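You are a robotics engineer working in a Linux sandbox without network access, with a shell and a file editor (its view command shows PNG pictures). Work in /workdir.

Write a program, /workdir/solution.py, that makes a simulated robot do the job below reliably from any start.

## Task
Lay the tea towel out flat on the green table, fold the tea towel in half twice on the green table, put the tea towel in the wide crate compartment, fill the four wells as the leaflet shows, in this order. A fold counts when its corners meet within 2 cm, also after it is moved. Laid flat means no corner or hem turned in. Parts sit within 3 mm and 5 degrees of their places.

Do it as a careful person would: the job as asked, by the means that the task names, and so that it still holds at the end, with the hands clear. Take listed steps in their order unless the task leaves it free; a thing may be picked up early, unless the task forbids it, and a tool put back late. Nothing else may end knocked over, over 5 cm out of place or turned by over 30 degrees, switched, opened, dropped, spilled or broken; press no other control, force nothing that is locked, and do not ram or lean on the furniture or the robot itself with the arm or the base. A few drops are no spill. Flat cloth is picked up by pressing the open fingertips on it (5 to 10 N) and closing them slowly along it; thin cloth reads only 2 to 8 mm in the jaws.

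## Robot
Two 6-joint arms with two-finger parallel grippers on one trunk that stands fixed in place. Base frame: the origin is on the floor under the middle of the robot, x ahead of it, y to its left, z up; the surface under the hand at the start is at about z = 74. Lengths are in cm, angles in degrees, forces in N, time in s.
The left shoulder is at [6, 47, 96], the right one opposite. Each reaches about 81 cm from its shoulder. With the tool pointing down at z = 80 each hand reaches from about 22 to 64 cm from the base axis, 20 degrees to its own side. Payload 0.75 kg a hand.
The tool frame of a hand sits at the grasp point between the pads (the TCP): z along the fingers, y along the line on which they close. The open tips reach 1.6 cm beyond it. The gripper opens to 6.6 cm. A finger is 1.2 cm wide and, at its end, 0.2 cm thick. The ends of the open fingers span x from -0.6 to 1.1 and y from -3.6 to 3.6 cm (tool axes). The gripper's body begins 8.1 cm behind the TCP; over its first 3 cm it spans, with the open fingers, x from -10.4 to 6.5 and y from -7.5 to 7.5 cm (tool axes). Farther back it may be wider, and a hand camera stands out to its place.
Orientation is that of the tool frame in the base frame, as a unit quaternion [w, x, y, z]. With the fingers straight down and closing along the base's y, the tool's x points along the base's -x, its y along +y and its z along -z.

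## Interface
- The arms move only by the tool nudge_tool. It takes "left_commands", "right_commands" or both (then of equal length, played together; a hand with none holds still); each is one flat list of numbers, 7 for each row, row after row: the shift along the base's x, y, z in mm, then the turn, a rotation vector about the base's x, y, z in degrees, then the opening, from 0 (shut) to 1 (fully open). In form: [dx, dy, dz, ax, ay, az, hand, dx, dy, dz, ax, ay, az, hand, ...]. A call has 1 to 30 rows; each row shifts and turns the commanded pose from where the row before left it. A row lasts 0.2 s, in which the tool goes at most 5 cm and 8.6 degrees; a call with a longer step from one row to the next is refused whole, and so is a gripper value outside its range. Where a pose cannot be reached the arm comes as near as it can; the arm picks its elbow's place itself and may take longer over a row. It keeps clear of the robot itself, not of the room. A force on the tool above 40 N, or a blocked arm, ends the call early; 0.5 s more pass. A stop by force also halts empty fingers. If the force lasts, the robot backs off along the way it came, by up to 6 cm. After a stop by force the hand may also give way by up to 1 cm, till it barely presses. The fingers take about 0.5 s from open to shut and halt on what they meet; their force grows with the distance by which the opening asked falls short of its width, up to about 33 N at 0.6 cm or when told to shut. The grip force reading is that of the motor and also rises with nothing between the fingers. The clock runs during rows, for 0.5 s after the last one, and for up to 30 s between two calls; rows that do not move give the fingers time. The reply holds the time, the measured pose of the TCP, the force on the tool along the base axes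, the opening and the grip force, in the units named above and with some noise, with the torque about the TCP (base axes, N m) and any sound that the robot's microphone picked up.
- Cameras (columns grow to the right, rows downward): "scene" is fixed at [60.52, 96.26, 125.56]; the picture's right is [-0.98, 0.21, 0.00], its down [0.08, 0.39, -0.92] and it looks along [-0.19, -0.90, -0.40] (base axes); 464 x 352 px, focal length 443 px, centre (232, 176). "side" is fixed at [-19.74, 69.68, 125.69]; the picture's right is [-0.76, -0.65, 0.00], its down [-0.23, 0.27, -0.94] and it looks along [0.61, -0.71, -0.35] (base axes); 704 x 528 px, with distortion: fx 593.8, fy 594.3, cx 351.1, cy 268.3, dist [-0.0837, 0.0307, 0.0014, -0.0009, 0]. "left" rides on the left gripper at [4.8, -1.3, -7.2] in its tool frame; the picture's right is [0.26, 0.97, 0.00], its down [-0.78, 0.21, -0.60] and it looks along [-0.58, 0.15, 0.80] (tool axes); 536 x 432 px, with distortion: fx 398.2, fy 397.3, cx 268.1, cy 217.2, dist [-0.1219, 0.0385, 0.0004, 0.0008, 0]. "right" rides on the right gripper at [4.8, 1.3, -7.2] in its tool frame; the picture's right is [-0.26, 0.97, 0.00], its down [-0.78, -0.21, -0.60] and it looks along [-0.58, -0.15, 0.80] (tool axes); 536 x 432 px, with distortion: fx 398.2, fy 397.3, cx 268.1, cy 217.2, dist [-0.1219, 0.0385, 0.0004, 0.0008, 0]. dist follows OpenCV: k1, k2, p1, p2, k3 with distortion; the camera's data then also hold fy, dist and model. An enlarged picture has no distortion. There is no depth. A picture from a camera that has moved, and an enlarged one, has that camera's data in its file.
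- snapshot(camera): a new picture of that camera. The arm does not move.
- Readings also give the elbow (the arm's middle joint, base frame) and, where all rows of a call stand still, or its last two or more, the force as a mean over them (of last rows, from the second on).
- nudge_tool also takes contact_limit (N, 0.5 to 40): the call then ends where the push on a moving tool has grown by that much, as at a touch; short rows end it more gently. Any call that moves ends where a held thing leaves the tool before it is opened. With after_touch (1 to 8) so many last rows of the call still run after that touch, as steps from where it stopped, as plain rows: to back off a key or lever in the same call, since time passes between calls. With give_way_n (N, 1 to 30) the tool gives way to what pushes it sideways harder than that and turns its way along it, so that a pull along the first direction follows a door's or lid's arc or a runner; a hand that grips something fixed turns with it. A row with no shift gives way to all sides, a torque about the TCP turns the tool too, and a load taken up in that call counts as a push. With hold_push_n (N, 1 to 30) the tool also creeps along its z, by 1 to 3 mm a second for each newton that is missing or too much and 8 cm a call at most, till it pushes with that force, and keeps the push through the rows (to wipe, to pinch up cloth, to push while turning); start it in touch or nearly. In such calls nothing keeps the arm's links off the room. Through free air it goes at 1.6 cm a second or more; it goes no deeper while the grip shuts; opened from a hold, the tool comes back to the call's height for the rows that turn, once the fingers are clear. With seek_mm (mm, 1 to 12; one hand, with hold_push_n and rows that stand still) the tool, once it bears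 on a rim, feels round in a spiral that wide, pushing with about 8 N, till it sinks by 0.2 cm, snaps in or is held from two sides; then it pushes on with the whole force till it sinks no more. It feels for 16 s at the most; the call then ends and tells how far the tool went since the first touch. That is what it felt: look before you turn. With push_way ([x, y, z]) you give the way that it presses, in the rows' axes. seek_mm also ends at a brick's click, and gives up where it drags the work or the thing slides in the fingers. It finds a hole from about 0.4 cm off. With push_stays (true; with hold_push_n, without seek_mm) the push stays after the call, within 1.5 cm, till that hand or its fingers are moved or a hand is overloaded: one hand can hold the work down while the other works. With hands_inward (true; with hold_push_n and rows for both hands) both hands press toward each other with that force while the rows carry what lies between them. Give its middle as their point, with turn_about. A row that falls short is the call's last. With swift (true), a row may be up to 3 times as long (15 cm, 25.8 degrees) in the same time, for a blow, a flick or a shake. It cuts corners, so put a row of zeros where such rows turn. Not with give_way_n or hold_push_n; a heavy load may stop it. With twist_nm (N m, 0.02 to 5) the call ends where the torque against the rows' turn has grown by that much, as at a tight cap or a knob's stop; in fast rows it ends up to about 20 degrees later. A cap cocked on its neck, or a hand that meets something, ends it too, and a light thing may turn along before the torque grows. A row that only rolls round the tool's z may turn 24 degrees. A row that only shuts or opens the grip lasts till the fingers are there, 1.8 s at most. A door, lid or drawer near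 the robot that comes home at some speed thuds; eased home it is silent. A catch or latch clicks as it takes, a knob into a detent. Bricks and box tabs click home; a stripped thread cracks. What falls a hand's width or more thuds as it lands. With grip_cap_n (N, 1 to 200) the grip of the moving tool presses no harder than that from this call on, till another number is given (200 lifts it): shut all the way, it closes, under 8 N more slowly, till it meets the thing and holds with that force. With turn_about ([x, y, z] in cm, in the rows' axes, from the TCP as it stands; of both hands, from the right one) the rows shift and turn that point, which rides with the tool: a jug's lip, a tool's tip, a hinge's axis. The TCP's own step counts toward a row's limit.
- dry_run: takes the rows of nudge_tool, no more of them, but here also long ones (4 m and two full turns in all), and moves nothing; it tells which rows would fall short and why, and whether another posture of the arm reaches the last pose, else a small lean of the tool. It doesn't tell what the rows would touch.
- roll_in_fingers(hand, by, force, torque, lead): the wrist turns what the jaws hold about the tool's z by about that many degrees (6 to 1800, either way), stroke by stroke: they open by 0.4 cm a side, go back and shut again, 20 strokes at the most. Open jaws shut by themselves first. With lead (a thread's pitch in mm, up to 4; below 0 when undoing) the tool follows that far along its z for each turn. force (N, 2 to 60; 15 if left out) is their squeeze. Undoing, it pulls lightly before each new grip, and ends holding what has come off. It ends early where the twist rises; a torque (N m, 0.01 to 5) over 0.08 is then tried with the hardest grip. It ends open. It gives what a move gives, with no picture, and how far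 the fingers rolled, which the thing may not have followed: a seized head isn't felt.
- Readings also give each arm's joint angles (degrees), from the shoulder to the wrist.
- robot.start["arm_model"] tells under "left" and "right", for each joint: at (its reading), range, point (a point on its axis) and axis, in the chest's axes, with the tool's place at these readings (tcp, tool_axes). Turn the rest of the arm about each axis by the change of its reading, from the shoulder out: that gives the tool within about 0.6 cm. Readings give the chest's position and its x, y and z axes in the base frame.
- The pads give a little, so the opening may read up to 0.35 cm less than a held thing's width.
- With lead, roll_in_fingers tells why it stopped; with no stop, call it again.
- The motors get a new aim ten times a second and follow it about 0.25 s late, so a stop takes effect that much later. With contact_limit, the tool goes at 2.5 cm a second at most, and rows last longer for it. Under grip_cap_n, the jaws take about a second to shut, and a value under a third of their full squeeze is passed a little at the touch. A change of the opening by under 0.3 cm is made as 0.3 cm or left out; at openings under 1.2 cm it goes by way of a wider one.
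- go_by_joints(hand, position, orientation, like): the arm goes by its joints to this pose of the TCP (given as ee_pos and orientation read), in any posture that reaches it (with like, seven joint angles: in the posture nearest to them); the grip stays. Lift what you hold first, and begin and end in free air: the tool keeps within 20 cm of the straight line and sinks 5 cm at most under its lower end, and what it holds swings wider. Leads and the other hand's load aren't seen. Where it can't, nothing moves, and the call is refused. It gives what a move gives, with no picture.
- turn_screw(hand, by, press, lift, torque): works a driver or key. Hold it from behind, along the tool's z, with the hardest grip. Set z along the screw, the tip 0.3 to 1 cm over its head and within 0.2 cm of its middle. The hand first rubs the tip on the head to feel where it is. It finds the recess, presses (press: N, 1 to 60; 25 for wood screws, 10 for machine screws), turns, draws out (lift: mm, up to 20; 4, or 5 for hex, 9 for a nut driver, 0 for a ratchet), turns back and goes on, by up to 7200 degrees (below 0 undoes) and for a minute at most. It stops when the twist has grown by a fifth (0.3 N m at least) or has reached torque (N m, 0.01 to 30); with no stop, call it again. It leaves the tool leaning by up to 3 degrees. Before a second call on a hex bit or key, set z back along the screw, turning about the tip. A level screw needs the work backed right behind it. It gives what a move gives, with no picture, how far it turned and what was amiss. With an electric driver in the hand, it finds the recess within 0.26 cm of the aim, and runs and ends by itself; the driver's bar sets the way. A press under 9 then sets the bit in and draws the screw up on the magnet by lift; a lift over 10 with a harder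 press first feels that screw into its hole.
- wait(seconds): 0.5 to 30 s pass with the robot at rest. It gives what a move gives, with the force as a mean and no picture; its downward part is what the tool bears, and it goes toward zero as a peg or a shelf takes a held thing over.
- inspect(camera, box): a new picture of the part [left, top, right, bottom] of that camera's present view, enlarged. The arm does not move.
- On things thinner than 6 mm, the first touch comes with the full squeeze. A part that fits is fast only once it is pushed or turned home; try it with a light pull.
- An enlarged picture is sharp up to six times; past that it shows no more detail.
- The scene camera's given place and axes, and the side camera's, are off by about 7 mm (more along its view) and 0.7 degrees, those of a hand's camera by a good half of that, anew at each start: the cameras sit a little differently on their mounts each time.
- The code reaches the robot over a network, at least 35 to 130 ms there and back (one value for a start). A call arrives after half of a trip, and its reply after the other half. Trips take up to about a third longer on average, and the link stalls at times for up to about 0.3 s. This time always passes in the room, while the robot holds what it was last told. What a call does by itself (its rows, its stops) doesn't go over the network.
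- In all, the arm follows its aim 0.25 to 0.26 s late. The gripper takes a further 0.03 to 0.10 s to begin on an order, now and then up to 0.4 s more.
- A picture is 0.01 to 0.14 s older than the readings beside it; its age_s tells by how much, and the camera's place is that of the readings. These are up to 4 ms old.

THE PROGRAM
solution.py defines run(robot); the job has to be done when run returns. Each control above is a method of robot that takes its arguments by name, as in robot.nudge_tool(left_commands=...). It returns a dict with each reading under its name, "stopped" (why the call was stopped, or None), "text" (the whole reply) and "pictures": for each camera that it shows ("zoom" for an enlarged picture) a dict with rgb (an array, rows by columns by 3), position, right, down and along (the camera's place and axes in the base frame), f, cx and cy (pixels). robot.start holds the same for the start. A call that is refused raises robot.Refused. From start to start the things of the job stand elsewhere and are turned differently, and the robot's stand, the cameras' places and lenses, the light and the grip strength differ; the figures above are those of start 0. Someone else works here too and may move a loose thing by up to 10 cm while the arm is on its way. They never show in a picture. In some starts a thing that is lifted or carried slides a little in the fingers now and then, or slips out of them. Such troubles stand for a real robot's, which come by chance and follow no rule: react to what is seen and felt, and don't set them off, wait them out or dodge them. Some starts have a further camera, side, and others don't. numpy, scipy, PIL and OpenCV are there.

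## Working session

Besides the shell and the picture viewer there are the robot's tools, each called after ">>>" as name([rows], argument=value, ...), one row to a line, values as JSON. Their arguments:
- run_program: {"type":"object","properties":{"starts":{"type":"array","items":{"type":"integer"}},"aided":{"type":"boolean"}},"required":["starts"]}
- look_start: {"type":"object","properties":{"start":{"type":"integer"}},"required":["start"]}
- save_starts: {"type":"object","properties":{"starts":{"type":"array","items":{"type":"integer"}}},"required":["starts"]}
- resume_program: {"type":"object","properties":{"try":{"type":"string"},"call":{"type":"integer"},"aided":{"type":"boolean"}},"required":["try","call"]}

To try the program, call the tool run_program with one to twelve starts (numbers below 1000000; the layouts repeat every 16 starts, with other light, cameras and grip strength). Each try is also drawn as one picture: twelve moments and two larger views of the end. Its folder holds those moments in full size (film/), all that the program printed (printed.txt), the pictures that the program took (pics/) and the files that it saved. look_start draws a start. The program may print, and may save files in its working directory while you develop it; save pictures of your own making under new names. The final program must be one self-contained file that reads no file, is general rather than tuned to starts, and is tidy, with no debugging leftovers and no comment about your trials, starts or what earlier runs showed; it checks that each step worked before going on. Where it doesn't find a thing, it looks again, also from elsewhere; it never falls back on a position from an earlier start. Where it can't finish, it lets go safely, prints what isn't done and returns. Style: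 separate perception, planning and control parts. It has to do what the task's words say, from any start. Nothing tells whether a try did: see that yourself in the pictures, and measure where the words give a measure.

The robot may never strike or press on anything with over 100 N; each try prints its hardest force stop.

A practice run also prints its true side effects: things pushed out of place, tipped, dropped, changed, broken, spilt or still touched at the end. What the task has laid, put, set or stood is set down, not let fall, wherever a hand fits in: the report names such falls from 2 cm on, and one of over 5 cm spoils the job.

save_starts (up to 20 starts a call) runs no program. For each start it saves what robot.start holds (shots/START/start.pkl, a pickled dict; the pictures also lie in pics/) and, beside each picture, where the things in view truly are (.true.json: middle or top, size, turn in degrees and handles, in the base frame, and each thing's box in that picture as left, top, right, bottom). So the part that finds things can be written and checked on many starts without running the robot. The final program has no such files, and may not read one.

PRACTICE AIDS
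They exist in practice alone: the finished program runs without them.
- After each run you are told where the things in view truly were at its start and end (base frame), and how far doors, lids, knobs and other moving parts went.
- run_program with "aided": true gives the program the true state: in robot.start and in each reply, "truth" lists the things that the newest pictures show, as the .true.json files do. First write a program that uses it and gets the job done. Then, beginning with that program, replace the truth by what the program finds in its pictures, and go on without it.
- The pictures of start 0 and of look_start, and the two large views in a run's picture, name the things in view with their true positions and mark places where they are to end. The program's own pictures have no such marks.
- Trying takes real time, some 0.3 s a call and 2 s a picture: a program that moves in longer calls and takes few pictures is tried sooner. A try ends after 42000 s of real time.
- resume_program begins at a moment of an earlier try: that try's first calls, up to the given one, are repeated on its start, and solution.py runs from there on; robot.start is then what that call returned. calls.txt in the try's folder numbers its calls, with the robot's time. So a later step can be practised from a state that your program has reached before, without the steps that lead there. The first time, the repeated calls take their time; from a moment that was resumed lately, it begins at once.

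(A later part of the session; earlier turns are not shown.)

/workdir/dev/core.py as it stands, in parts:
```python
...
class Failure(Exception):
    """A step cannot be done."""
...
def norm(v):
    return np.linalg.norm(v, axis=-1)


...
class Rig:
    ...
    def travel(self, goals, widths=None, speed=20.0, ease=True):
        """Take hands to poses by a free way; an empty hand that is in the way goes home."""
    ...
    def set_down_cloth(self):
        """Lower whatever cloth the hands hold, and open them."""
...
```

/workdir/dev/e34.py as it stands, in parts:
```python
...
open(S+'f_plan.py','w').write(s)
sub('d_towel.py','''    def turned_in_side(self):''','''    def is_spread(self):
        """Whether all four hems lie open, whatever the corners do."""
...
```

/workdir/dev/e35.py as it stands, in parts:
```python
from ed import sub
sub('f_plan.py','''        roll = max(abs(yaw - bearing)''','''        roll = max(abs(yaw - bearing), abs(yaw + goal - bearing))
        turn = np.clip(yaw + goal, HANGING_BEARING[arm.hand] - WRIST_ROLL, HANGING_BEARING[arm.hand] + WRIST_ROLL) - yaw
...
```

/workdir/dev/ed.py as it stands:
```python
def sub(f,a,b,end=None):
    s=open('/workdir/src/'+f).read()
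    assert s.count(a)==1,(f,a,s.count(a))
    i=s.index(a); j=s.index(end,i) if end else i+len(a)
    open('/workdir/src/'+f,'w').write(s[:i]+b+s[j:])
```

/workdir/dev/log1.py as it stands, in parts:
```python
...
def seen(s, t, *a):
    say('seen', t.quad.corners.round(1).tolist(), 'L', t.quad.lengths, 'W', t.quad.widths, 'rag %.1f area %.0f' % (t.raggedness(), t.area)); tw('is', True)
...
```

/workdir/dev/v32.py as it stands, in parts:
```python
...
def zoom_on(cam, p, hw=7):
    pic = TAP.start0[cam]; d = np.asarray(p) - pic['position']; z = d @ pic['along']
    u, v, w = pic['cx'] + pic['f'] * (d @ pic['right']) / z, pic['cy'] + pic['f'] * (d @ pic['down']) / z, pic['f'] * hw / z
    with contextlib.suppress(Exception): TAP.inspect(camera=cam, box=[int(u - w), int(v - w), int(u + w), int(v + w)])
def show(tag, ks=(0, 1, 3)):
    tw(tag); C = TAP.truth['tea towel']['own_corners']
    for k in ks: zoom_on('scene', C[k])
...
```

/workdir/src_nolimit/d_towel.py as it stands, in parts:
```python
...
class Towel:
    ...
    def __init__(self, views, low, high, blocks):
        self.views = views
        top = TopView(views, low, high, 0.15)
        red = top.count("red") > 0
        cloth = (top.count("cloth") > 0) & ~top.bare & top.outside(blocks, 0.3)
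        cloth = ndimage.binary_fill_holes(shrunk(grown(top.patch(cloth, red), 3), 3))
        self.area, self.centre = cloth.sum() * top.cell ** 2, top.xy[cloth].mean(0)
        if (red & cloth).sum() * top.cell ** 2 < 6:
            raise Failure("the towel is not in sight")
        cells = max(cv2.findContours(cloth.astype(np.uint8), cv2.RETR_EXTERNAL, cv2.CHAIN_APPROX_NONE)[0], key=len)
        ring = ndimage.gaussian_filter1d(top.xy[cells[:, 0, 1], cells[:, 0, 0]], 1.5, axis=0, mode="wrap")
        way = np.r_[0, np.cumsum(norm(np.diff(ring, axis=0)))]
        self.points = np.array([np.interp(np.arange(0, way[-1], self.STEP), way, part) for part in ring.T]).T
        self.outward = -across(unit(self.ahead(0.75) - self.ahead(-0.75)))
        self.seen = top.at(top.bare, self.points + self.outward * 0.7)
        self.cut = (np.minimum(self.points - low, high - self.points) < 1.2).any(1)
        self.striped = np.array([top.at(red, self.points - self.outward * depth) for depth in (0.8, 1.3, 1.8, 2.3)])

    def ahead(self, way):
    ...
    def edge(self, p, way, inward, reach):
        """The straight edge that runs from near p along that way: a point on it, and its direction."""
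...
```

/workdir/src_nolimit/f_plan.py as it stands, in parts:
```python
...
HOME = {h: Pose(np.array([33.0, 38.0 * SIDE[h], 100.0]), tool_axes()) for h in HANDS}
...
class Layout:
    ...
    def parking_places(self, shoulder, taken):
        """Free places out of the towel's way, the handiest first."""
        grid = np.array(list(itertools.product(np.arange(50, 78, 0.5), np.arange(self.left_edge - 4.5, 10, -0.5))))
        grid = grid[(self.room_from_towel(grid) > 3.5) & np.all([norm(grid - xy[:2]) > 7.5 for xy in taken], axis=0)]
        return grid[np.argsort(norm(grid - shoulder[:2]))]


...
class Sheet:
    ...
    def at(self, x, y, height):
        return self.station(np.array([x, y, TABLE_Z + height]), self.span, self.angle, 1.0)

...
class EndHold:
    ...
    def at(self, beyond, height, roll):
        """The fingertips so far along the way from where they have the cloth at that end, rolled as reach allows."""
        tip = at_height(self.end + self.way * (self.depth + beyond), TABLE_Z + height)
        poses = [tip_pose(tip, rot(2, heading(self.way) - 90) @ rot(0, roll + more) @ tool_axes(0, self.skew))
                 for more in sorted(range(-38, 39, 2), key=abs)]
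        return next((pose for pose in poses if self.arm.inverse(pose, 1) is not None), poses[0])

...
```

```bash
cd /workdir; cat src/h_job.py
```

```text
# ======================================================================================
# The job
# ======================================================================================

class Scene:
    """What is known of the things on the table, and the looks that keep it up to date."""

    def __init__(self, rig):
        self.rig = rig
        self.crate = self.leaflet = self.layout = self.towel = self.towel_centre = None
        self.places, self.confirmed, self.empty_wells = {}, set(), list(ITEMS)

    def things(self, but=None):
        things = [(CRATE, self.crate), (LEAFLET, self.leaflet), *self.places.items()]
        return [(solid, pose) for solid, pose in things if pose is not None and solid is not but]

    def blocks(self, but=None):
        return [STAND, *itertools.starmap(block_of, self.things(but))]

    def note(self, item, pose):
        self.places[item] = pose
        self.confirmed.discard(item)
        self.rig.blocks = self.blocks()

    def note_crate(self, pose):
        self.crate = pose
        self.rig.blocks = self.blocks()

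    def place_of(self, item):
        if self.places[item] is None:
            self.find_item(item)
        return self.places[item]

    def look(self, spots, distance):
        """A picture from each hand that is given a spot to look at."""
        self.rig.travel(plan_looks(self.rig.arms, spots, distance, self.rig.blocks), {h: JAW_SPAN for h in spots})
        return [self.rig.look(h) for h in spots]

    def look_at(self, spot, distance):
        return self.look({"left" if spot[1] > 0 else "right": spot}, distance)

    def look_around(self):
        return [view for x, y in ((32, 34), (58, 32), (58, 10), (32, 10))
                for view in self.look({"left": (x, y), "right": (x, y - 40)}, 44)]

    def survey(self):
        """Look over the table, calibrate the arms on the pictures, and find everything."""
        rig, views = self.rig, []
        for poses in survey_poses():
            rig.travel(poses, {h: JAW_SPAN for h in HANDS})
            views += [rig.look(h) for h in HANDS]
        if calibrate_by_features(rig.arms, Matches(views)) < 0.5:
            raise Failure("the hand cameras' pictures do not fit together")
        for hand in HANDS:
            rig.resync(hand)
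        top = TopView(views, (15, -90), (92, 62), 0.3)
        self.crate = find_crate(views, top)
        self.leaflet = find_leaflet(views, top, self.crate)
        self.layout = Layout(find_near_edge(top), find_left_edge(top), self.crate)
        for item in ITEMS:
            self.note(item, self.spot_item(item, views))
        self.towel_centre = self.outline(views[:12]).centre

    def spot_item(self, item, views):
        return item.find(views, self.things(), (53, -11), (36, 74))

    def find_item(self, item, near=None):
        """Look for an item around a place, and failing that everywhere."""
        before, pose = self.places[item], None
        self.note(item, None)
        if near is not None:
            views = self.look_at(near, 34) + self.look_at(near + [0, 5, 0], 42)
            pose = item.find(views, self.things(), near, 18)
        pose = pose or self.spot_item(item, self.look_around())
        if pose is None:
            raise Failure(f"the {item.name} is not in sight")
        self.note(item, pose)
        if before and norm(pose.p - before.p) < 0.8:
            self.confirmed.add(item)

    def look_into_well(self, item, distance):
        well = at_height(in_crate(self.crate, item.well), TABLE_Z + CRATE_SIZE[2])
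        self.rig.travel({"right": viewing_pose("right", well, distance, tool_axes(90))}, {"right": JAW_SPAN})
        return self.rig.look("right")

    def see_well(self, item):
        """Find the empty wells exactly, from just above this item's; failing that, look for the crate first."""
        for distance in (20, 26, 23):
            crate, share = align_wells(self.look_into_well(item, distance), self.crate, self.empty_wells)
            if share > 0.6:
                self.note_crate(crate)
                return
            views = [view for shift in ((0, 0), (-4, -8), (4, 8)) for view in self.look({"right": self.crate.p[:2] + shift}, 44)]
            self.note_crate(find_crate(views, TopView(views, self.crate.p[:2] - 28, self.crate.p[:2] + 28, 0.3)))
        raise Failure(f"the well for the {item.name} is not in sight")

    def outline(self, views):
        low, high = np.array([self.layout.near_edge + 0.8, -50]), np.array([78, self.layout.left_edge - 1.5])
        return Towel(views, low, high, self.blocks())

    def see_towel(self, views):
        """The towel's outline from these views, and from more where they miss some of it."""
        try:
            towel = self.outline(views)
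        except Failure:
            views = self.look_around()
            towel = self.outline(views)
        for distance in (36, 44, 30):
            if towel.unseen() is not None:
                views = views + self.look_at(towel.unseen(), distance)
                towel = self.outline(views)
        self.towel, self.towel_centre = towel, towel.centre
        return towel

    def see_heap(self):
        return self.see_towel(self.look({h: self.towel_centre + [0, 4 * SIDE[h]] for h in HANDS}, 42))

    def see_spread(self, *xs):
        """The towel where it has been laid, from above both its ends."""
        rounds = [{h: (x + self.layout.shift, self.layout.towel_y + 19 * SIDE[h]) for h in HANDS} for x in xs]
        return self.see_towel([view for spots in rounds for view in self.look(spots, 34)])

    def see_packet(self, spot):
        """The length of the twice folded towel, which lies near a spot."""
        packet = self.see_towel(self.look({"left": spot}, 36))
        if not packet.measures(TOWEL_LENGTH / 2, TOWEL_WIDTH / 2, 3.0):
            raise Failure("the towel does not lie evenly folded")
        return float(np.clip(packet.quad.lengths.mean(), 22.2, 23.6))

    def see_overhang(self, length):
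        """The table's left edge and the folded towel of that length, where it has been slid there."""
        x, edge = self.layout.lane_x, self.layout.left_edge
        spots = {"left": (x, edge - 3), "right": (x, edge - 37)} if length > TOWEL_WIDTH else {"left": (x, edge - 8)}
        views = self.look(spots, 32)
        self.layout.left_edge = find_left_edge(TopView(views[:1], (x - 16, edge - 6), (x + 16, edge + 6), 0.1))
        self.see_towel(views)

    def see_packed(self):
        """Whether the towel lies folded within the walls of the crate's wide compartment."""
        views = [view for x in (-4, 5) for view in self.look({"left": in_crate(self.crate, COMPARTMENT + [x, 0])}, 36)]
        inside, on_walls = towel_in_crate(views, refit_crate(views, self.crate, 1.0))
        return 250 < inside < 440 and on_walls < 4


class TowelWork:
    """Flattens the towel, folds it twice and lays it in the crate."""

    # How far beyond the laid towel's middle and how high the hands are, row by row, while they cast it flat.
    CAST = [(16.6, 27.5), (12.2, 25.5), (8.6, 22.3), (5.6, 18.6), (2.6, 14.9), (-0.4, 12.2)]
    # How far ahead and how high they are while they brush its hanging halves onto the table.
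    BRUSH = [(0, 15.4), (3, 14.3), (10, 12.8), (15, 10), (22.5, 2.8), (24, 1.2)]
    # How true the outline and the folds have to be, try by try.
    FLAT_TOLERANCES = [0.72] * 6 + [0.85] * 6 + [1.1] * 3 + [1.4] * 3
    FOLD_TOLERANCES = [1.4, 1.5, 1.7, 2.0]
    # The time in seconds after which the towel is not spread again.
    PATIENCE = 1150
    # How far a folded end is slid over the table's edge; it lags a little behind the hand.
    OVERHANG = 3.3
    # How far inside the lower end, along the strip and across it, the upper end is laid; and its gap to the crate's near wall.
    LANDING = 0.8, 0.6
    WALL_GAP = 3.0
    # How far toward the corners and how skew the twice folded towel is held.
    PACKET_HOLD = 2.0, 20.0

    def __init__(self, rig, scene):
        self.rig, self.scene, self.arms = rig, scene, rig.arms
        self.stripe = self.held_side = self.smoothed_side = None

    # ---- laying it flat

    def flatten(self):
        """Work on the towel till it is seen to lie flat; a corner that stays turned in after a second cast is creased."""
        towel, turned_in, failed, self.held_side = self.scene.see_heap(), None, False, None
        for tolerance in self.FLAT_TOLERANCES:
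            if towel.measures(TOWEL_LENGTH, TOWEL_WIDTH, tolerance):
                return
            if self.rig.reading["t"] > self.PATIENCE:
                break
            side = towel.turned_in_side()
            creased, turned_in = side and side == turned_in and not failed, side or turned_in
            try:
                towel, failed = self.open_crease(towel, side) if creased else self.spread(towel, failed), False
            except Failure:
                self.rig.set_down_cloth()
                towel, failed = self.scene.see_heap(), True
        raise Failure("the towel does not lie flat")

    def spread(self, towel, with_ease):
        """Hang the towel by a hem and lay it out, or prepare for that; returns the towel as it then lies."""
        hem, pull = self.choose_hem(towel)
        pinches = None if with_ease and norm(pull) > 7 else plan_hem_pinches(self.arms, hem, self.rig.blocks)
        if pinches and (hem.long or hem.side > 0):
            self.lay_out(self.take_long_hem(hem, pinches), hem.side)
            return self.scene.see_spread(56, 33)
        if pinches:
            self.trail(hem, pinches)
        else:
            self.pull_nearer(towel, pull)
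        self.rig.set_down_cloth()
        return self.scene.see_heap()

    def choose_hem(self, towel):
        """The hem to hang the towel by, and the pull that would bring it within easy reach."""
        shifts = free_shifts(towel, self.rig.blocks, self.scene.layout.near_edge)
        if self.stripe and towel.measures(TOWEL_LENGTH, TOWEL_WIDTH / 2, 2.6):
            hem = towel.upper_hem(self.stripe)
            return hem, plan_pull(self.arms, hem, shifts)[0]
        return plan_hem(self.arms, towel, self.held_side, shifts)

    def pull_nearer(self, towel, pull):
        hand, poses = plan_towel_slide(self.arms, towel, pull)
        self.rig.skid(hand, poses, 4.5, 4, 7)
        self.scene.towel_centre = towel.centre + (poses[-1].p - poses[0].p)[:2]

    @staticmethod
    def aim_by_hem(view, pinch):
        """How far out a pinch has to shift to have its margin of cloth."""
        margin = distance_to_table(view, pinch.crest, pinch.out)
        if margin == 0:
            raise Failure("the towel is not where it was")
        return 0.0 if margin is None else np.clip(margin - pinch.margin, -1.5, 1.5)

    def take_long_hem(self, hem, pinches):
        """Get both hands onto the corners of a long hem, starting from this hem."""
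        if hem.long:
            self.rig.pinch(pinches, self.aim_by_hem)
        else:
            self.trail(hem, pinches)
            pinches["right"] = self.take_trailing_corner()
        length = min(hem.length + 1, TOWEL_LENGTH + 0.3) if hem.long else TOWEL_LENGTH
        return Sheet(pinches, length - sum(k.insets[0] for k in pinches.values()), 90)

    def trail(self, hem, pinches):
        """Hang the towel by a short hem and trail the other onto the table; the left hand keeps its corner."""
        rig, (x, y), (left, right) = self.rig, self.scene.layout.hanging, (pinches[h] for h in HANDS)
        rig.pinch(pinches, self.aim_by_hem)
        span = min(hem.length + 1, TOWEL_WIDTH) - 0.5 - left.insets[1] - right.insets[1]
        sheet, top = Sheet(pinches, span, 180, left.insets[0] - right.insets[0]), TOWEL_LENGTH - right.insets[0] + 3
        rig.carry(pinches, sheet.hoisted(rig.tips(), x, y, top), 18, calm=True)
        rig.carry(pinches, [sheet.at(x, y + 7, top - 5.5), sheet.at(x, 6, top - 6.5 + y)], 14, calm=True)
        self.scene.towel_centre = np.array([x - 3, y + 18])
        rig.jaws({"right": JAW_SPAN})
        rig.move({"left": [left.carried(np.array([x - 12, max(10, y + 22), 96])), left.carried(np.array([x - 12, y + 35, 87]))],
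                  "right": [right.carried(np.array([x + 11, -6, 106])), self.trailing_view(34)]}, 20, by_joints=True)

    def trailing_view(self, distance):
        return viewing_pose("right", at_height(self.scene.layout.hanging + [-8, 3], TABLE_Z), distance, tool_axes(45))

    def take_trailing_corner(self):
        corner = other_way(self.scene.outline([self.rig.look("right")]).outermost(-135))
        pinch = cheapest(ridge_pinches(self.arms["right"], corner, 0.0, 0, 90, self.rig.blocks), "pinch the towel's corner")
        self.rig.pinch({"right": pinch}, self.aim_by_hem)
        return pinch

    def cast(self, sheet, side, x):
        """Hang the towel by a long hem and cast it onto the table about x, its free hem to that side.

        Returns the points on the table where the hands are to leave it.
        """
        rig, more = self.rig, 5.5 - np.mean([k.insets[1] for k in sheet.pinches.values()])
        x, y, self.held_side = x + self.scene.layout.shift, self.scene.layout.towel_y, side
        rig.carry(sheet.pinches, sheet.hoisted(rig.tips(), x + side * 10.2, y, 29.7 + more)
                  + [sheet.at(x + side * 21.2, y, 28.5 + more)], 16, calm=True)
        rig.carry(sheet.pinches, [sheet.at(x + side * beyond, y, height + more) for beyond, height in self.CAST])
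        rig.carry(sheet.pinches, [sheet.at(x - side * (9.8 + more), y, 4.0)], 12)
        return {h: point[:2] for h, (point, _) in sheet.at(x - side * (9.5 + more), y, 0).items()}

    def lay_out(self, sheet, side):
        """Cast the towel and open its pinched corners out."""
        spots, draws = self.cast(sheet, side, 43.3), {h: np.array([-1.9 * side, 0.5 * SIDE[h]]) for h in HANDS}
        self.rig.unpinch({h: k.undone_at(spots[h], draws[h]) for h, k in sheet.pinches.items()}, draws, 1.0)

    def smooth_corner(self, towel, side):
        """Wipe the more turned-in corner of the hem on that side outward; returns the towel as it then lies."""
        corners = towel.frame.long_hem(side).corners
        hand = max(HANDS, key=lambda h: norm(towel.points - corners[h].p).min())
        self.rig.smooth(hand, plan_smoothing(self.arms, hand, corners[hand]))
        return self.scene.see_spread(56, 33)

    def open_crease(self, towel, side):
        """Smooth a creased corner open; if that does not help, it lies underneath and the towel is turned over first."""
        rig, smoothed, self.smoothed_side = self.rig, self.smoothed_side, None
        if side != smoothed:
            towel, self.smoothed_side = self.smooth_corner(towel, side), side
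        hem = towel.frame.long_hem(-side)
        pinches = towel.turned_in_side() == side and plan_hem_pinches(self.arms, hem, rig.blocks)
        if not pinches:
            return towel
        self.smoothed_side = None
        spots = self.cast(self.take_long_hem(hem, pinches), side, 41.0)
< truncated lines 293-353 >
...kew)
            rig.travel({"left": hold.at(7, 13, -78)}, {"left": 6.2}, ease=False)
            rig.move({"left": hold.along((7, -0.3, -78), (1, -0.3, -78))}, 12)
            rig.settle(["left"], 0.2, 2)
            rig.move({"left": hold.at(0, -0.3, -78)}, 6)
            rig.jaws({"left": 2.0}, 5, {"left": hold.at(1.2, 0.5, -78)})
            rig.move({"left": hold.at(0, 0.4, -78)}, 4, ease=False)
            rig.jaws({"left": 0.0}, 3, {"left": hold.at(0, 0.3, -78)}, grip_cap_n=200)
            rig.play({"left": [rig.goal["left"]] * 2})
            if rig.holds(["left"]) and rig.opening("left") < thickest:
                return hold
            rig.jaws({"left": 2.5})
            rig.move({"left": hold.along((7, 0, -78), (7, 13, -78))}, 10, ease=False)
            self.scene.see_overhang(length)
        raise Failure("the jaws missed the towel's end")

    def bring_end(self, poses, speed, **options):
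        if not (self.rig.move({"left": poses}, speed, by_joints=True, **options) and self.rig.holds(["left"])):
            raise Failure("the towel was lost or caught on its way")

    def fold_across(self, tolerance):
        """Lay the strip's left end onto its right end."""
        rig, scene = self.rig, self.scene
        length = float(np.clip(scene.towel.quad.lengths.mean(), 44.8, 46.0))
        taken = self.take_overhang(length)
        depth, draw = length - taken.depth, np.clip(8 - taken.end[1], 0, 15)
        self.bring_end(taken.along((draw * 0.3, 4, -70), (draw, 12, -55)), 10)
        lying = scene.outline(scene.look({"right": (scene.layout.lane_x, max(10, scene.layout.left_edge - 37))}, 32))
        corner = lying.outermost(-135).p
        way = unit(rig.tips()["left"][:2] - (corner + lying.outermost(-45).p) / 2)
        end = corner - across(way) * (scene.towel.quad.widths[1] / 2 - self.LANDING[1])
        rig.travel({"right": HOME["right"]}, ease=False)
        hold = EndHold(self.arms["left"], end, way, depth + self.LANDING[0])
        self.bring_end(hold.along((28, 13.5, -25), (20, 16, -5), (11, 12.8, 15), (4, 7.5, 27)), 11)
        self.bring_end(hold.along((0.3, 3.5, 35), (-0.2, 1.0, 35)), 7)
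        rig.jaws({"left": 2.4}, 4, {"left": hold.at(0.5, 1.6, 35)})
        rig.move({"left": hold.along((-depth - 0.7, 1.8, 25), (-depth - 2.7, 6, 10))}, 7, ease=False)
        scene.see_packet(end + way * TOWEL_LENGTH / 4)
        if scene.towel.end_mismatch() > tolerance:
            raise Failure("the second fold is not even")

    # ---- into the crate

    def turn_round(self):
        """Turn the folded towel on the table till its open end is on the left; returns its length."""
        scene, arm, spot = self.scene, self.arms["left"], self.scene.layout.turntable
        turn = 270 - heading(scene.towel.quad.leftward)
        for _ in range(5):
            before = scene.towel.quad
            yaws = heading(spot - arm.shoulder[:2]) + np.array([-0.5, 0.5]) * min(turn, 165)
            self.rig.skid("left", plan_skid(arm, before.centre, spot, yaws, TABLE_Z + 0.6), 6, 8)
            length = scene.see_packet(spot)
            turn -= (scene.towel.quad.bearing - before.bearing + 6) % 180 - 6
            if abs(turn) < 28:
                return length
        raise Failure("the folded towel cannot be turned")

    def move_crate(self, xy):
        """Slide the crate to a place, holding it by the web between its two middle wells."""
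        rig, scene = self.rig, self.scene
        for _ in range(4):
            scene.see_well(ITEMS[1])
            if norm(scene.crate.p[:2] - xy) < 1.5 and abs(heading(scene.crate.R[:, 0])) < 5:
                return
            grip, goal = web_grip(scene.crate), CRATE.resting(xy, 0)
            rig.travel(dict(HOME, right=raised(grip, 4)), {"right": WEB_WIDTH + 1.1}, ease=False)
            rig.move({"right": raised(grip, 2)}, 8)
            rig.settle(["right"], 0.1, 3)
            if rig.move({"right": grip}, 4) and rig.grip("right", WEB_WIDTH):
                rig.move({"right": web_grip(goal)}, 8, calm=True)
                scene.note_crate(moved_by(rig.pose("right"), relative(scene.crate, grip)))
                scene.note_crate(CRATE.resting(scene.crate.p, heading(scene.crate.R[:, 0])))
            rig.jaws({"right": WEB_WIDTH + 1.0}, 3)
            rig.move({"right": raised(rig.target("right"), 5)}, 6, ease=False)
        raise Failure("the crate cannot be moved")

    def lay_in_crate(self, length):
        """Hang the folded towel by its open end, lower its closed end to the crate's far wall and lay it from there."""
        rig, crate = self.rig, self.scene.crate
        rig.travel({"right": HOME["right"]}, ease=False)
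        taken = self.take_overhang(length, *self.PACKET_HOLD)
        hang, depth = taken.depth, length - taken.depth
        near_end = in_crate(crate, COMPARTMENT - [COMPARTMENT_SIZE[0] / 2 - self.WALL_GAP, 0])
        hold = EndHold(self.arms["left"], near_end, crate.R[:2, 0], depth, *self.PACKET_HOLD)
        self.bring_end(taken.along((-1, 5, -65), (-6, 13, -40), (-13, hang - 0.3, -15), (-16, hang + 6, 0)), 10)
        self.bring_end(hold.along((hang - 4.5, hang + 6.5, 0), (hang - 4.5, hang + 1.9, 0)), 10, calm=True)
        self.bring_end(hold.along((hang - 0.7, hang + 1.6, 0)), 4, calm=True)
        self.bring_end(hold.along((11, 13.5, 12), (4, 7.5, 25), (0.3, 3.5, 30), (-0.2, 1.3, 30)), 7)
        rig.jaws({"left": 2.0}, 3, {"left": hold.at(0.2, 1.7, 30)})
        rig.move({"left": hold.along((0.2 - depth, 1.8, 20), (-0.6 - depth, 5, 8), (-0.6 - depth, 11, 5))}, 6, ease=False)

    def pack(self):
        """Bring the folded towel and the crate to the left hand, lay the one in the other, and put the crate back."""
        place = self.scene.crate.p[:2] - [0.5, 0]
        length = self.turn_round()
        self.slide_over_edge(length)
        try:
            self.move_crate(self.scene.layout.dock)
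            self.lay_in_crate(length)
            packed = self.scene.see_packed()
        finally:
            self.rig.set_down_cloth()
            self.move_crate(place)
        if not packed:
            raise Failure("the towel does not lie folded inside the compartment")


class ItemWork:
    """Moves the four items: out of the towel's way, and later into their wells."""

    # Where an item is set, try by try, beside the place at which its well is seen.
    SEARCH = [(0, 0), (0, 0), (-0.22, 0), (0.25, 0), (0, 0.3), (0, -0.3)]

    def __init__(self, rig, scene):
        self.rig, self.scene = rig, scene
        self.aims = {item: itertools.cycle(np.add(self.SEARCH, item.lead)) for item in ITEMS}

    def plan(self, hand, item, goals, for_well=False):
        return plan_move(self.rig.arms[hand], item, self.scene.place_of(item), goals, self.scene.blocks(item), for_well)

    # ---- one move

    def pick(self, hand, item, grip):
        """Take an item after a last look at it; returns the pose that it had."""
        rig, pose = self.rig, self.scene.place_of(item)
        tool = moved_by(pose, grip.tool)
        hover = 2.5 + ((tip_of(tool) - pose.p - item.points @ pose.R.T) @ tool.R[:, 2]).max()
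        rig.travel(dict(HOME, **{hand: drawn_back(tool, min(hover, 7.0))}), {hand: jaw_width(grip)})
        views = [rig.look(hand)]
        seen = item.fit(views, pose, 1.0)
        if item.agreement(views, seen) > 0.55 and item.coloured(views, seen)[0] > 100:
            pose = Pose(seen.p, pose.R if item.round and standing(pose) else seen.R)
        elif item not in self.scene.confirmed:
            raise Failure(f"the {item.name} is not where it was")
        tool = moved_by(pose, grip.tool)
        rig.move({hand: drawn_back(tool, hover - 1.8)}, 8)
        rig.settle([hand], 0.12, 2)
        if not (rig.move({hand: tool}, 8) and rig.grip(hand, grip.width)):
            raise Failure(f"the jaws missed the {item.name}")
        return pose

    def bring(self, hand, grip, poses, speed, **options):
        """Move a held item through tool poses."""
        if not (self.rig.move({hand: poses}, speed, **options) and self.rig.holds([hand], grip.width - 0.7)):
            raise Failure("an item was lost or caught on its way")

    def carry(self, hand, item, grip, start, goal):
        path = plan_carry(self.rig.arms[hand], item, grip, start, goal, self.scene.blocks(item))
        if path is None:
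            raise Failure(f"there is no free way for the {item.name}")
        self.bring(hand, grip, path[0], 8, ease=False)
        self.bring(hand, grip, path[1:], 16, by_joints=True)

    def tool_for(self, hand, item, grip, goal):
        """The hand's pose that puts the held item at a goal in the crate, after a look at the item and the wells."""
        scene, view, tool = self.scene, self.rig.look(hand), self.rig.pose(hand)
        axes = tool.R @ grip.tool.R.T
        held = item.fit_held(view, Pose(tool.p - axes @ grip.tool.p, axes), tool)
        seated = [(other, scene.places[other]) for other in ITEMS if other not in scene.empty_wells]
        shift = wells_shift(view, scene.crate, scene.empty_wells, seated + [(item, held)])
        return moved_by(Pose(goal.p + shift, goal.R), relative(tool, held))

    def stand(self, hand, item, grip, goal):
        self.bring(hand, grip, raised(moved_by(goal, grip.tool), 0.05), 7)

    def insert(self, hand, item, grip, goal):
        """Lower the held item into its well; where it lands on the rim, lift it and aim anew."""
        rig = self.rig

        def lag(height):
            self.bring(hand, grip, raised(tool, height), 4)
            return rig.pose(hand).p[2] - tool.p[2] - height

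        for shift in itertools.islice(self.aims[item], item.tries):
            tool = self.tool_for(hand, item, grip, Pose(goal.p + at_height(shift, 0.0), goal.R))
            self.bring(hand, grip, raised(tool, WELL_DEPTH + 0.7), 6)
            rig.settle([hand], 0.07, 3)
            free = rig.force(hand)[2]
            if lag(WELL_DEPTH - 1.0) + (rig.force(hand)[2] - free) / 30 < 0.55 and lag(0.0) < 0.8:
                return
            self.bring(hand, grip, raised(tool, WELL_DEPTH + 2), 6)
        raise Failure("an item does not go into its well")

    def put_back(self, hand, item, grip, start):
        rig, tool = self.rig, moved_by(start, grip.tool)
        z = max(rig.target(hand).p[2], tool.p[2] + 6.5)
        way = [Pose(at_height(pose.p, z), pose.R) for pose in (rig.target(hand), tool)]
        with contextlib.suppress(Failure):
            self.bring(hand, grip, way + [tool], 10, by_joints=True)

    def transfer(self, hand, item, grip, goal, set_down, play):
        """Take an item to a goal and open the jaws by that play; False if it had to be looked for again."""
        rig, start, done = self.rig, None, False
        try:
            start = self.pick(hand, item, grip)
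            self.carry(hand, item, grip, start, goal)
            set_down(hand, item, grip, goal)
            done = True
        except Failure:
            if start and rig.holds([hand], grip.width - 0.7):
                self.put_back(hand, item, grip, start)
        near = tip_of(rig.target(hand))
        if rig.width[hand] < 0.1:
            rig.jaws({hand: min(JAW_SPAN, grip.width + play)}, 3)
        rig.back_off(hand, item.hold + 3.0)
        if done:
            self.scene.note(item, goal)
        else:
            self.scene.find_item(item, near)
        return done

    def shift(self, item, spots, clearings):
        """Stand an item on the first spot that a hand can take it to; a lying one may go by way of a clearing."""
        pose, arms = self.scene.place_of(item), self.rig.arms
        options = [(hand, standing_at(item, spot)) for spot in spots for hand in HANDS]
        if not standing(pose):
            options += [(hand, standing_at(item, spot)) for spot in clearings for hand in HANDS]
            options += [(hand, lying_at(item, spot, pose, arms[hand].shoulder)) for spot in clearings for hand in HANDS]
        for hand, goals in options:
            plan = self.plan(hand, item, goals)
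            if plan:
                self.transfer(hand, item, *plan, self.stand, 2.0)
                return
        if standing(pose):
            raise Failure(f"there is no way to move the {item.name}")
        hand = "left" if pose.p[1] > 0 else "right"
        poses = plan_drag(arms[hand], pose, self.scene.layout.clearings[0], self.scene.blocks(item))
        self.rig.skid(hand, poses, 1.5, 4)
        self.scene.find_item(item, tip_of(poses[-1]))

    # ---- the steps

    def clear_table(self):
        """Put the items where the towel will not touch them."""
        layout, shoulder = self.scene.layout, self.rig.arms["left"].shoulder
        for _ in range(14):
            places = {item: self.scene.place_of(item) for item in ITEMS}
            in_way = [item for item, pose in places.items() if layout.room_from_towel(pose.p) < 2.8]
            if not in_way:
                return
            item = min(in_way, key=lambda item: norm(places[item].p - shoulder - [50, 0, 0]))
            others = [pose.p for other, pose in places.items() if other is not item]
            places = layout.parking_places(shoulder, others)
            self.shift(item, places[:200:20], places[:60:20])
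        raise Failure("the items cannot be put out of the towel's way")

    def fill_well(self, item):
        """Bring an item within the right hand's reach and seat it in its well."""
        scene = self.scene

        def plan():
            return standing(scene.place_of(item)) and self.plan("right", item, seated_in(item, scene.crate), True)

        for _ in range(12):
            if plan():
                scene.see_well(item)
            found = plan()
            if not found:
                self.shift(item, scene.layout.handovers, scene.layout.clearings)
            elif self.transfer("right", item, *found, self.insert, 1.0):
                if any(item.stands_at(scene.look_into_well(item, far), scene.place_of(item)) for far in (26, 33)):
                    scene.empty_wells.remove(item)
                    return
                scene.find_item(item)
        raise Failure(f"the {item.name} does not go into its well")


def run(robot):
    rig = Rig(robot)
    scene = Scene(rig)
    towel, items = TowelWork(rig, scene), ItemWork(rig, scene)
    steps = [("find the things", scene.survey), ("make room for the towel", items.clear_table),
             ("lay the towel flat", towel.flatten), ("fold it twice", towel.fold), ("put it in the crate", towel.pack)]
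    steps += [(f"put the {item.name} in its well", partial(items.fill_well, item)) for item in ITEMS]
    for done, (_, step) in enumerate(steps):
        try:
            step()
        except (Failure, robot.Refused) as trouble:
            print(f"Stopped: {trouble}. Not done: {', '.join(name for name, _ in steps[done:])}.")
            break
    with contextlib.suppress(Failure, robot.Refused):
        rig.set_down_cloth()
        rig.travel(HOME, ease=False)
```

```bash
cd /workdir; sed -n 60,135p src/b_view.py; cat dev/wall.sh dev/build.sh
```

```text
        k1, k2, p1, p2, _ = self.dist
        r2 = x * x + y * y
        radial = 1 + k1 * r2 + k2 * r2 * r2
        bent = np.stack([x * radial + 2 * p1 * x * y + p2 * (r2 + 2 * x * x),
                         y * radial + 2 * p2 * x * y + p1 * (r2 + 2 * y * y)], -1)
        return bent * self.focal + self.centre

    def local_rays(self, uv):
        K = np.array([[self.focal[0], 0, self.centre[0]], [0, self.focal[1], self.centre[1]], [0, 0, 1]])
        xy = cv2.undistortPoints(np.asarray(uv, float).reshape(-1, 1, 2), K, self.dist).reshape(-1, 2)
        return unit(at_height(xy, 1.0))

    def inside(self, uv, border=2):
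        return ((uv >= border) & (uv <= self.size - 1 - border)).all(-1)

    @cached_property
    def smooth(self):
        return cv2.GaussianBlur(self.rgb.astype(np.float32), (0, 0), 0.8)

    @cached_property
    def fingers(self):
        """The pixels that the hand's own fingers hide."""
        dark = shrunk(self.smooth.max(2) < 70, 2)
        labels = cv2.connectedComponents(dark.astype(np.uint8))[1]
        keep = [k for k in np.unique(np.r_[labels[-1], labels[150:, 0], labels[150:, -1]]) if k]
        return grown(np.isin(labels, keep), 7)

    @cached_property
    def tint(self):
        """Each pixel's hue and brightness against the table's."""
        rgb = self.smooth + 4
        hue = np.log(rgb[..., [0, 2]] / rgb[..., 1:2])
        green = (hue[..., 0] < -0.11) & (hue[..., 1] < -0.08) & (rgb[..., 1] > 70) & (rgb[..., 1] < 250)
        if green.mean() < 0.02:
            return np.dstack([hue + [0.19, 0.23], rgb.max(2) / 170])
        return np.dstack([hue - np.median(hue[green], axis=0), rgb.max(2) / np.median(rgb[green, 1])])

    def mask(self, colour):
        """The pixels of that colour."""
        if colour not in self.masks:
            low, high = np.reshape(COLOURS[colour], (3, 2)).T
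            found = ((self.tint > low) & (self.tint < high)).all(2)
            if colour == "lilac":
                found &= self.smooth[..., 2] > self.smooth[..., 1] + 12
            self.masks[colour] = cv2.medianBlur(found.astype(np.uint8), 3) > 0
        return self.masks[colour]

    def share(self, colour, uv, others=()):
        """How much of that colour there is at a grid of pixels, apart from what is on other things."""
        mask = self.mask(colour)
        if others:
            mask = mask & ~grown(np.any([solid.silhouette(pose, self) for solid, pose in others], axis=0), 5)
        return cv2.remap(mask.astype(np.float32), uv.astype(np.float32), None, cv2.INTER_LINEAR)

    def contrast(self, outlines, steps):
        """For each outline, a row of points, how much the colour differs these steps in pixels to both sides of it."""
        colours, uv = np.dstack([self.tint[..., :2], np.log(self.tint[..., 2] + 0.05) / 2]).astype(np.float32), self.project(outlines)
        outer, inner = (cv2.remap(colours, (uv + steps * side).astype(np.float32), None, cv2.INTER_LINEAR,
                                  borderMode=cv2.BORDER_REPLICATE) for side in (1, -1))
        return np.tanh(norm(outer - inner) / 0.3).mean(1)

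    @cached_property
    def rim(self):
        """Where the bare table ends in the picture, as points on the plane at distance 1."""
        table = self.mask("table")
        uv = np.argwhere(table & ~shrunk(table, 1) & ~self.fingers)[:, ::-1]
        rays = self.local_rays(uv) if len(uv) else np.zeros((0, 3))
        return rays[:, :2] / rays[:, 2:]

    @cached_property
    def features(self):
        """Lines of sight, descriptors and weights of the picture's keypoints."""
        sift = cv2.SIFT_create(900, contrastThreshold=0.012, enable_precise_upscale=True)
        points, descriptors = sift.detectAndCompute(cv2.cvtColor(self.rgb, cv2.COLOR_RGB2GRAY),
                                                    (~self.fingers).astype(np.uint8))
        if len(points) < 2:
#!/bin/bash
export OMP_NUM_THREADS=1 OPENBLAS_NUM_THREADS=1; cd /workdir/dev
python3 world.py 0 1 2 3 4 5 6 7 "$@" > /tmp/a.txt 2>&1 &  python3 world.py 8 9 10 11 12 13 14 15 "$@" > /tmp/b.txt 2>&1; wait; cat /tmp/a.txt /tmp/b.txt | sed 's/Not done.*//' | cut -c1-260
#!/bin/bash
# usage: build.sh [extra files]; concatenates the parts into solution.py
cd /workdir; cat src/[a-y]_*.py > dev/core.py; cat dev/core.py "$@" > solution.py; python3 -m py_compile solution.py
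```

```bash
cd /workdir; cp -r src src_041; cd dev; cat > /tmp/e1.py <<'EOF'
from ed import sub
sub('b_view.py', "green = (hue[..., 0] < -0.11) & (hue[..., 1] < -0.08) & (rgb", "green = (hue.sum(2) < -0.26) & (hue.max(2) < -0.02) & (rgb")
sub('d_towel.py', """        self.seen = top.at(top.bare, self.points + self.outward * 0.7)
""", """        self.seen = top.at(top.bare, self.points + self.outward * 0.7)
        if not self.seen.any():
            raise Failure("the towel's outline is not in sight")
""")
sub('h_job.py', """        except (Failure, robot.Refused) as trouble:
            print(f"Stopped""", """        except Exception as trouble:
            print(f"Stopped""")
sub('h_job.py', """    with contextlib.suppress(Failure, robot.Refused):
        rig.set_down_cloth()
        rig.travel(HOME, ease=False)""", """    with contextlib.suppress(Exception):
        rig.set_down_cloth()
        rig.travel(HOME, ease=False)""")
sub('f_plan.py', '''"""Free places out of the towel's way, the handiest first."""''', '''"""Free places out of the towel's way, first those that are handy and not by the table's edge."""''')
sub('f_plan.py', "return grid[np.argsort(norm(grid - shoulder[:2]))]", "return grid[np.argsort(norm(grid - shoulder[:2]) + 1.5 * np.maximum(0, grid[:, 1] - self.left_edge + 10))]")
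EOF
PYTHONPATH=. python3 /tmp/e1.py; ./build.sh; time ./wall.sh; sed -n 290,356p ../src/h_job.py
```

```text
== start 0
  t 617 cpu 29 calls 277 pics 73 [26, 75, 156, 179, 230, 402, 452, 509, 565] {}
  crate [-0.4  0.1] wells [0.12, 0.15, 0.13, 0.05]
== start 1
  limit pack left [ 54.16  46.68  26.49 -10.47 127.43 -27.05]
  limit pack left [ 54.19  46.8   26.16 -10.54 127.75 -27.57]
  t 671 cpu 19 calls 301 pics 80 [26, 96, 207, 231, 280, 453, 504, 559, 618] {('flatten', 'leaf'): -1.9, ('well wax melt bar', 'candle tin'): 0.7}
  crate [-0.4  0.1] wells [0.11, 0.16, 0.13, 0.06]
  near leaf ['flatten', 'spread', 'lay_out', 'unpinch', 'wipe', [57.0, 18.0, 73.0], [57.0, -24.0, 73.0]]
== start 2
  t 607 cpu 29 calls 279 pics 72 [25, 96, 169, 193, 243, 412, 463, 510, 556] {('well candle tin', 'wax melt bar'): 0.5}
  crate [-0.4 -0.1] wells [0.12, 0.16, 0.16, 0.08]
  near wax melt bar ['shift', 'transfer', 'pick', 'move', 'follow', [62.0, 47.0, 77.0], [33.0, -38.0, 98.0]]
== start 3
  t 599 cpu 27 calls 280 pics 72 [26, 95, 161, 185, 235, 404, 454, 502, 548] {}
  crate [-0.4 -0.1] wells [0.13, 0.15, 0.13, 0.03]
== start 4
  t 621 cpu 27 calls 282 pics 72 [26, 96, 162, 186, 236, 408, 460, 515, 567] {}
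  crate [-0.4  0.1] wells [0.12, 0.12, 0.15, 0.09]
== start 5
  t 594 cpu 26 calls 271 pics 73 [25, 77, 155, 179, 229, 398, 449, 497, 543] {}
  crate [-0.5 -0. ] wells [0.12, 0.15, 0.14, 0.02]
== start 6
  t 625 cpu 28 calls 280 pics 73 [27, 84, 162, 185, 235, 408, 457, 515, 572] {}
  crate [-0.4  0.1] wells [0.13, 0.13, 0.11, 0.07]
== start 7
  t 637 cpu 25 calls 287 pics 74 [26, 94, 174, 197, 247, 420, 471, 526, 584] {}
  crate [-0.4 -0. ] wells [0.11, 0.18, 0.11, 0.08]
== start 8
  t 628 cpu 25 calls 282 pics 73 [26, 85, 158, 182, 231, 404, 457, 515, 574] {}
  crate [-0.4  0.1] wells [0.14, 0.14, 0.11, 0.1]
== start 9
  t 640 cpu 17 calls 290 pics 74 [26, 102, 181, 204, 254, 427, 476, 531, 587] {}
  crate [-0.4  0.1] wells [0.11, 0.15, 0.11, 0.08]
== start 10
  t 621 cpu 30 calls 277 pics 73 [26, 79, 160, 183, 234, 406, 456, 512, 568] {}
  crate [-0.4  0. ] wells [0.11, 0.14, 0.13, 0.05]
== start 11
  Failure t=77 the oil bottle is not where it was ['run', 'clear_table', 'shift', 'transfer', 'pick']
  t 653 cpu 22 calls 294 pics 77 [26, 108, 188, 212, 262, 434, 486, 543, 600] {}
  crate [-0.4  0.1] wells [0.11, 0.13, 0.13, 0.03]
== start 12
  t 632 cpu 26 calls 289 pics 74 [26, 94, 174, 197, 247, 419, 469, 526, 578] {}
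  crate [-0.4  0.1] wells [0.11, 0.15, 0.12, 0.02]
== start 13
  Failure t=102 the right hand cannot slide the towel ['flatten', 'spread', 'pull_nearer', 'plan_towel_slide', 'plan_skid']
  Failure t=102 the left hand cannot slide the towel ['flatten', 'spread', 'pull_nearer', 'plan_towel_slide', 'plan_skid']
  Failure t=434 the candle tin is not where it was ['run', 'fill_well', 'shift', 'transfer', 'pick']
  t 667 cpu 25 calls 305 pics 77 [26, 98, 181, 204, 253, 430, 496, 554, 614] {('well candle tin', 'wax melt bar'): 0.8, ('well wax melt bar', 'candle tin'): 0.7}
  crate [-0.4  0.1] wells [0.19, 0.14, 0.12, 0.07]
== start 14
  limit pack left [ 54.16  46.68  26.49 -10.47 127.43 -27.05]
  limit pack left [ 54.19  46.8   26.16 -10.54 127.75 -27.57]
  Failure t=478 there is no way to move the wax melt bar ['<module>', 'run', 'fill_well', 'shift']
Stopped: there is no way to move the wax melt bar. 
  t 481 cpu 24 calls 216 pics 59 [26, 96, 181, 204, 254, 427, 478] {}
  crate [-0.3  0.1] wells [0.09, 86.48, 93.09, 97.4]
== start 15
  t 603 cpu 23 calls 272 pics 71 [26, 77, 141, 164, 214, 387, 438, 495, 550] {}
  crate [-0.4  0.1] wells [0.13, 0.11, 0.1, 0.04]
            return towel
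        self.smoothed_side = None
        spots = self.cast(self.take_long_hem(hem, pinches), side, 41.0)
        rig.carry(pinches, [{h: (at_height(spots[h] - [side, 0], TABLE_Z + 1.5), k.turn) for h, k in pinches.items()}], 8)
        rig.let_go(pinches, 1.5)
        return self.smooth_corner(self.scene.see_spread(56, 33), -side)

    # ---- folding

    def fold(self):
        """Fold the flat towel twice; where a fold turns out uneven, lay it flat and begin anew."""
        for tries, tolerance in enumerate(self.FOLD_TOLERANCES):
            if tries:
                self.flatten()
            try:
                self.fold_lengthwise(tolerance)
                self.fold_across(tolerance - 0.5)
                return
            except Failure:
                self.rig.set_down_cloth()
        raise Failure("the towel's folds are not even")

    def aim_by_stripe(self, view, pinch):
        """How far out a pinch has to shift to have its crest on the towel's middle line."""
        distance = distance_to_stripe([view], pinch.crest, pinch.out)
        if distance is None:
            raise Failure("the towel is not where it was")
        return wrap(distance - self.stripe - 0.1, STRIPE_PITCH)

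    def fold_lengthwise(self, tolerance):
        """Lift the towel by its middle line, so that its halves hang together, and lay it down."""
        rig, flat, x, y = self.rig, self.scene.towel.quad, 26 + self.scene.layout.shift, self.scene.layout.towel_y
        self.stripe = self.scene.towel.middle_stripe()
        pinches = {h: plan_crease_pinch(self.arms[h], flat, rig.blocks) for h in HANDS}
        rig.pinch(pinches, self.aim_by_stripe)
        sheet = Sheet(pinches, norm(pinches["left"].spot - pinches["right"].spot), 90)
        rig.carry(pinches, sheet.hoisted(rig.tips(), *flat.centre, 17.5) + [sheet.at(x, y, 17.5)], 12, calm=True)
        rig.carry(pinches, [sheet.at(x + ahead, y, height) for ahead, height in self.BRUSH], 13)
        rig.let_go(pinches)
        strip = self.scene.see_spread(42)
        if not strip.measures(TOWEL_LENGTH, TOWEL_WIDTH / 2, 2.6) or strip.fold_mismatch(self.stripe) > tolerance:
            raise Failure("the first fold is not even")

    def slide_over_edge(self, length):
        """Slide the folded towel of that length till its left end overhangs the table; returns its corners."""
        layout = self.scene.layout
        for tolerance in (0.8, 1.0, 1.1, 1.2, 1.2, 1.2):
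            quad = self.scene.towel.quad
            overhang = (quad.ends["right"] + quad.leftward * length)[1] - layout.left_edge
            if abs(overhang - self.OVERHANG) < tolerance and abs(heading(quad.leftward) - 90) < 10 * tolerance:
                return quad
            start = quad.ends["right"] + quad.leftward * (length - 6)
            goal = np.array([layout.lane_x, layout.left_edge + self.OVERHANG - 6])
            self.rig.skid("left", plan_skid(self.arms["left"], start, goal, (heading(quad.leftward) - 180, -90), TABLE_Z + 0.4), 5, 6)
            self.scene.see_overhang(length)
        raise Failure("the towel cannot be slid over the table's edge")

    def take_overhang(self, length, aside=0.0, skew=0.0):
        """Scoop up all layers of the overhanging end and take them by their faces; returns the hold."""
        rig = self.rig
        for thickest in (END_THICKNESS, END_THICKNESS, JAW_SPAN):
            quad = self.slide_over_edge(length)
            reach = (self.scene.layout.left_edge + 0.5 + skew / 90 - quad.ends["right"][1]) / quad.leftward[1]
            hold = EndHold(self.arms["left"], quad.ends["right"], quad.leftward, reach, aside, skew)
            rig.travel({"left": hold.at(7, 13, -78)}, {"left": 6.2}, ease=False)
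            rig.move({"left": hold.along((7, -0.3, -78), (1, -0.3, -78))}, 12)
            rig.settle(["left"], 0.2, 2)
real	3m45.202s
user	6m59.938s
sys	0m4.826s
```

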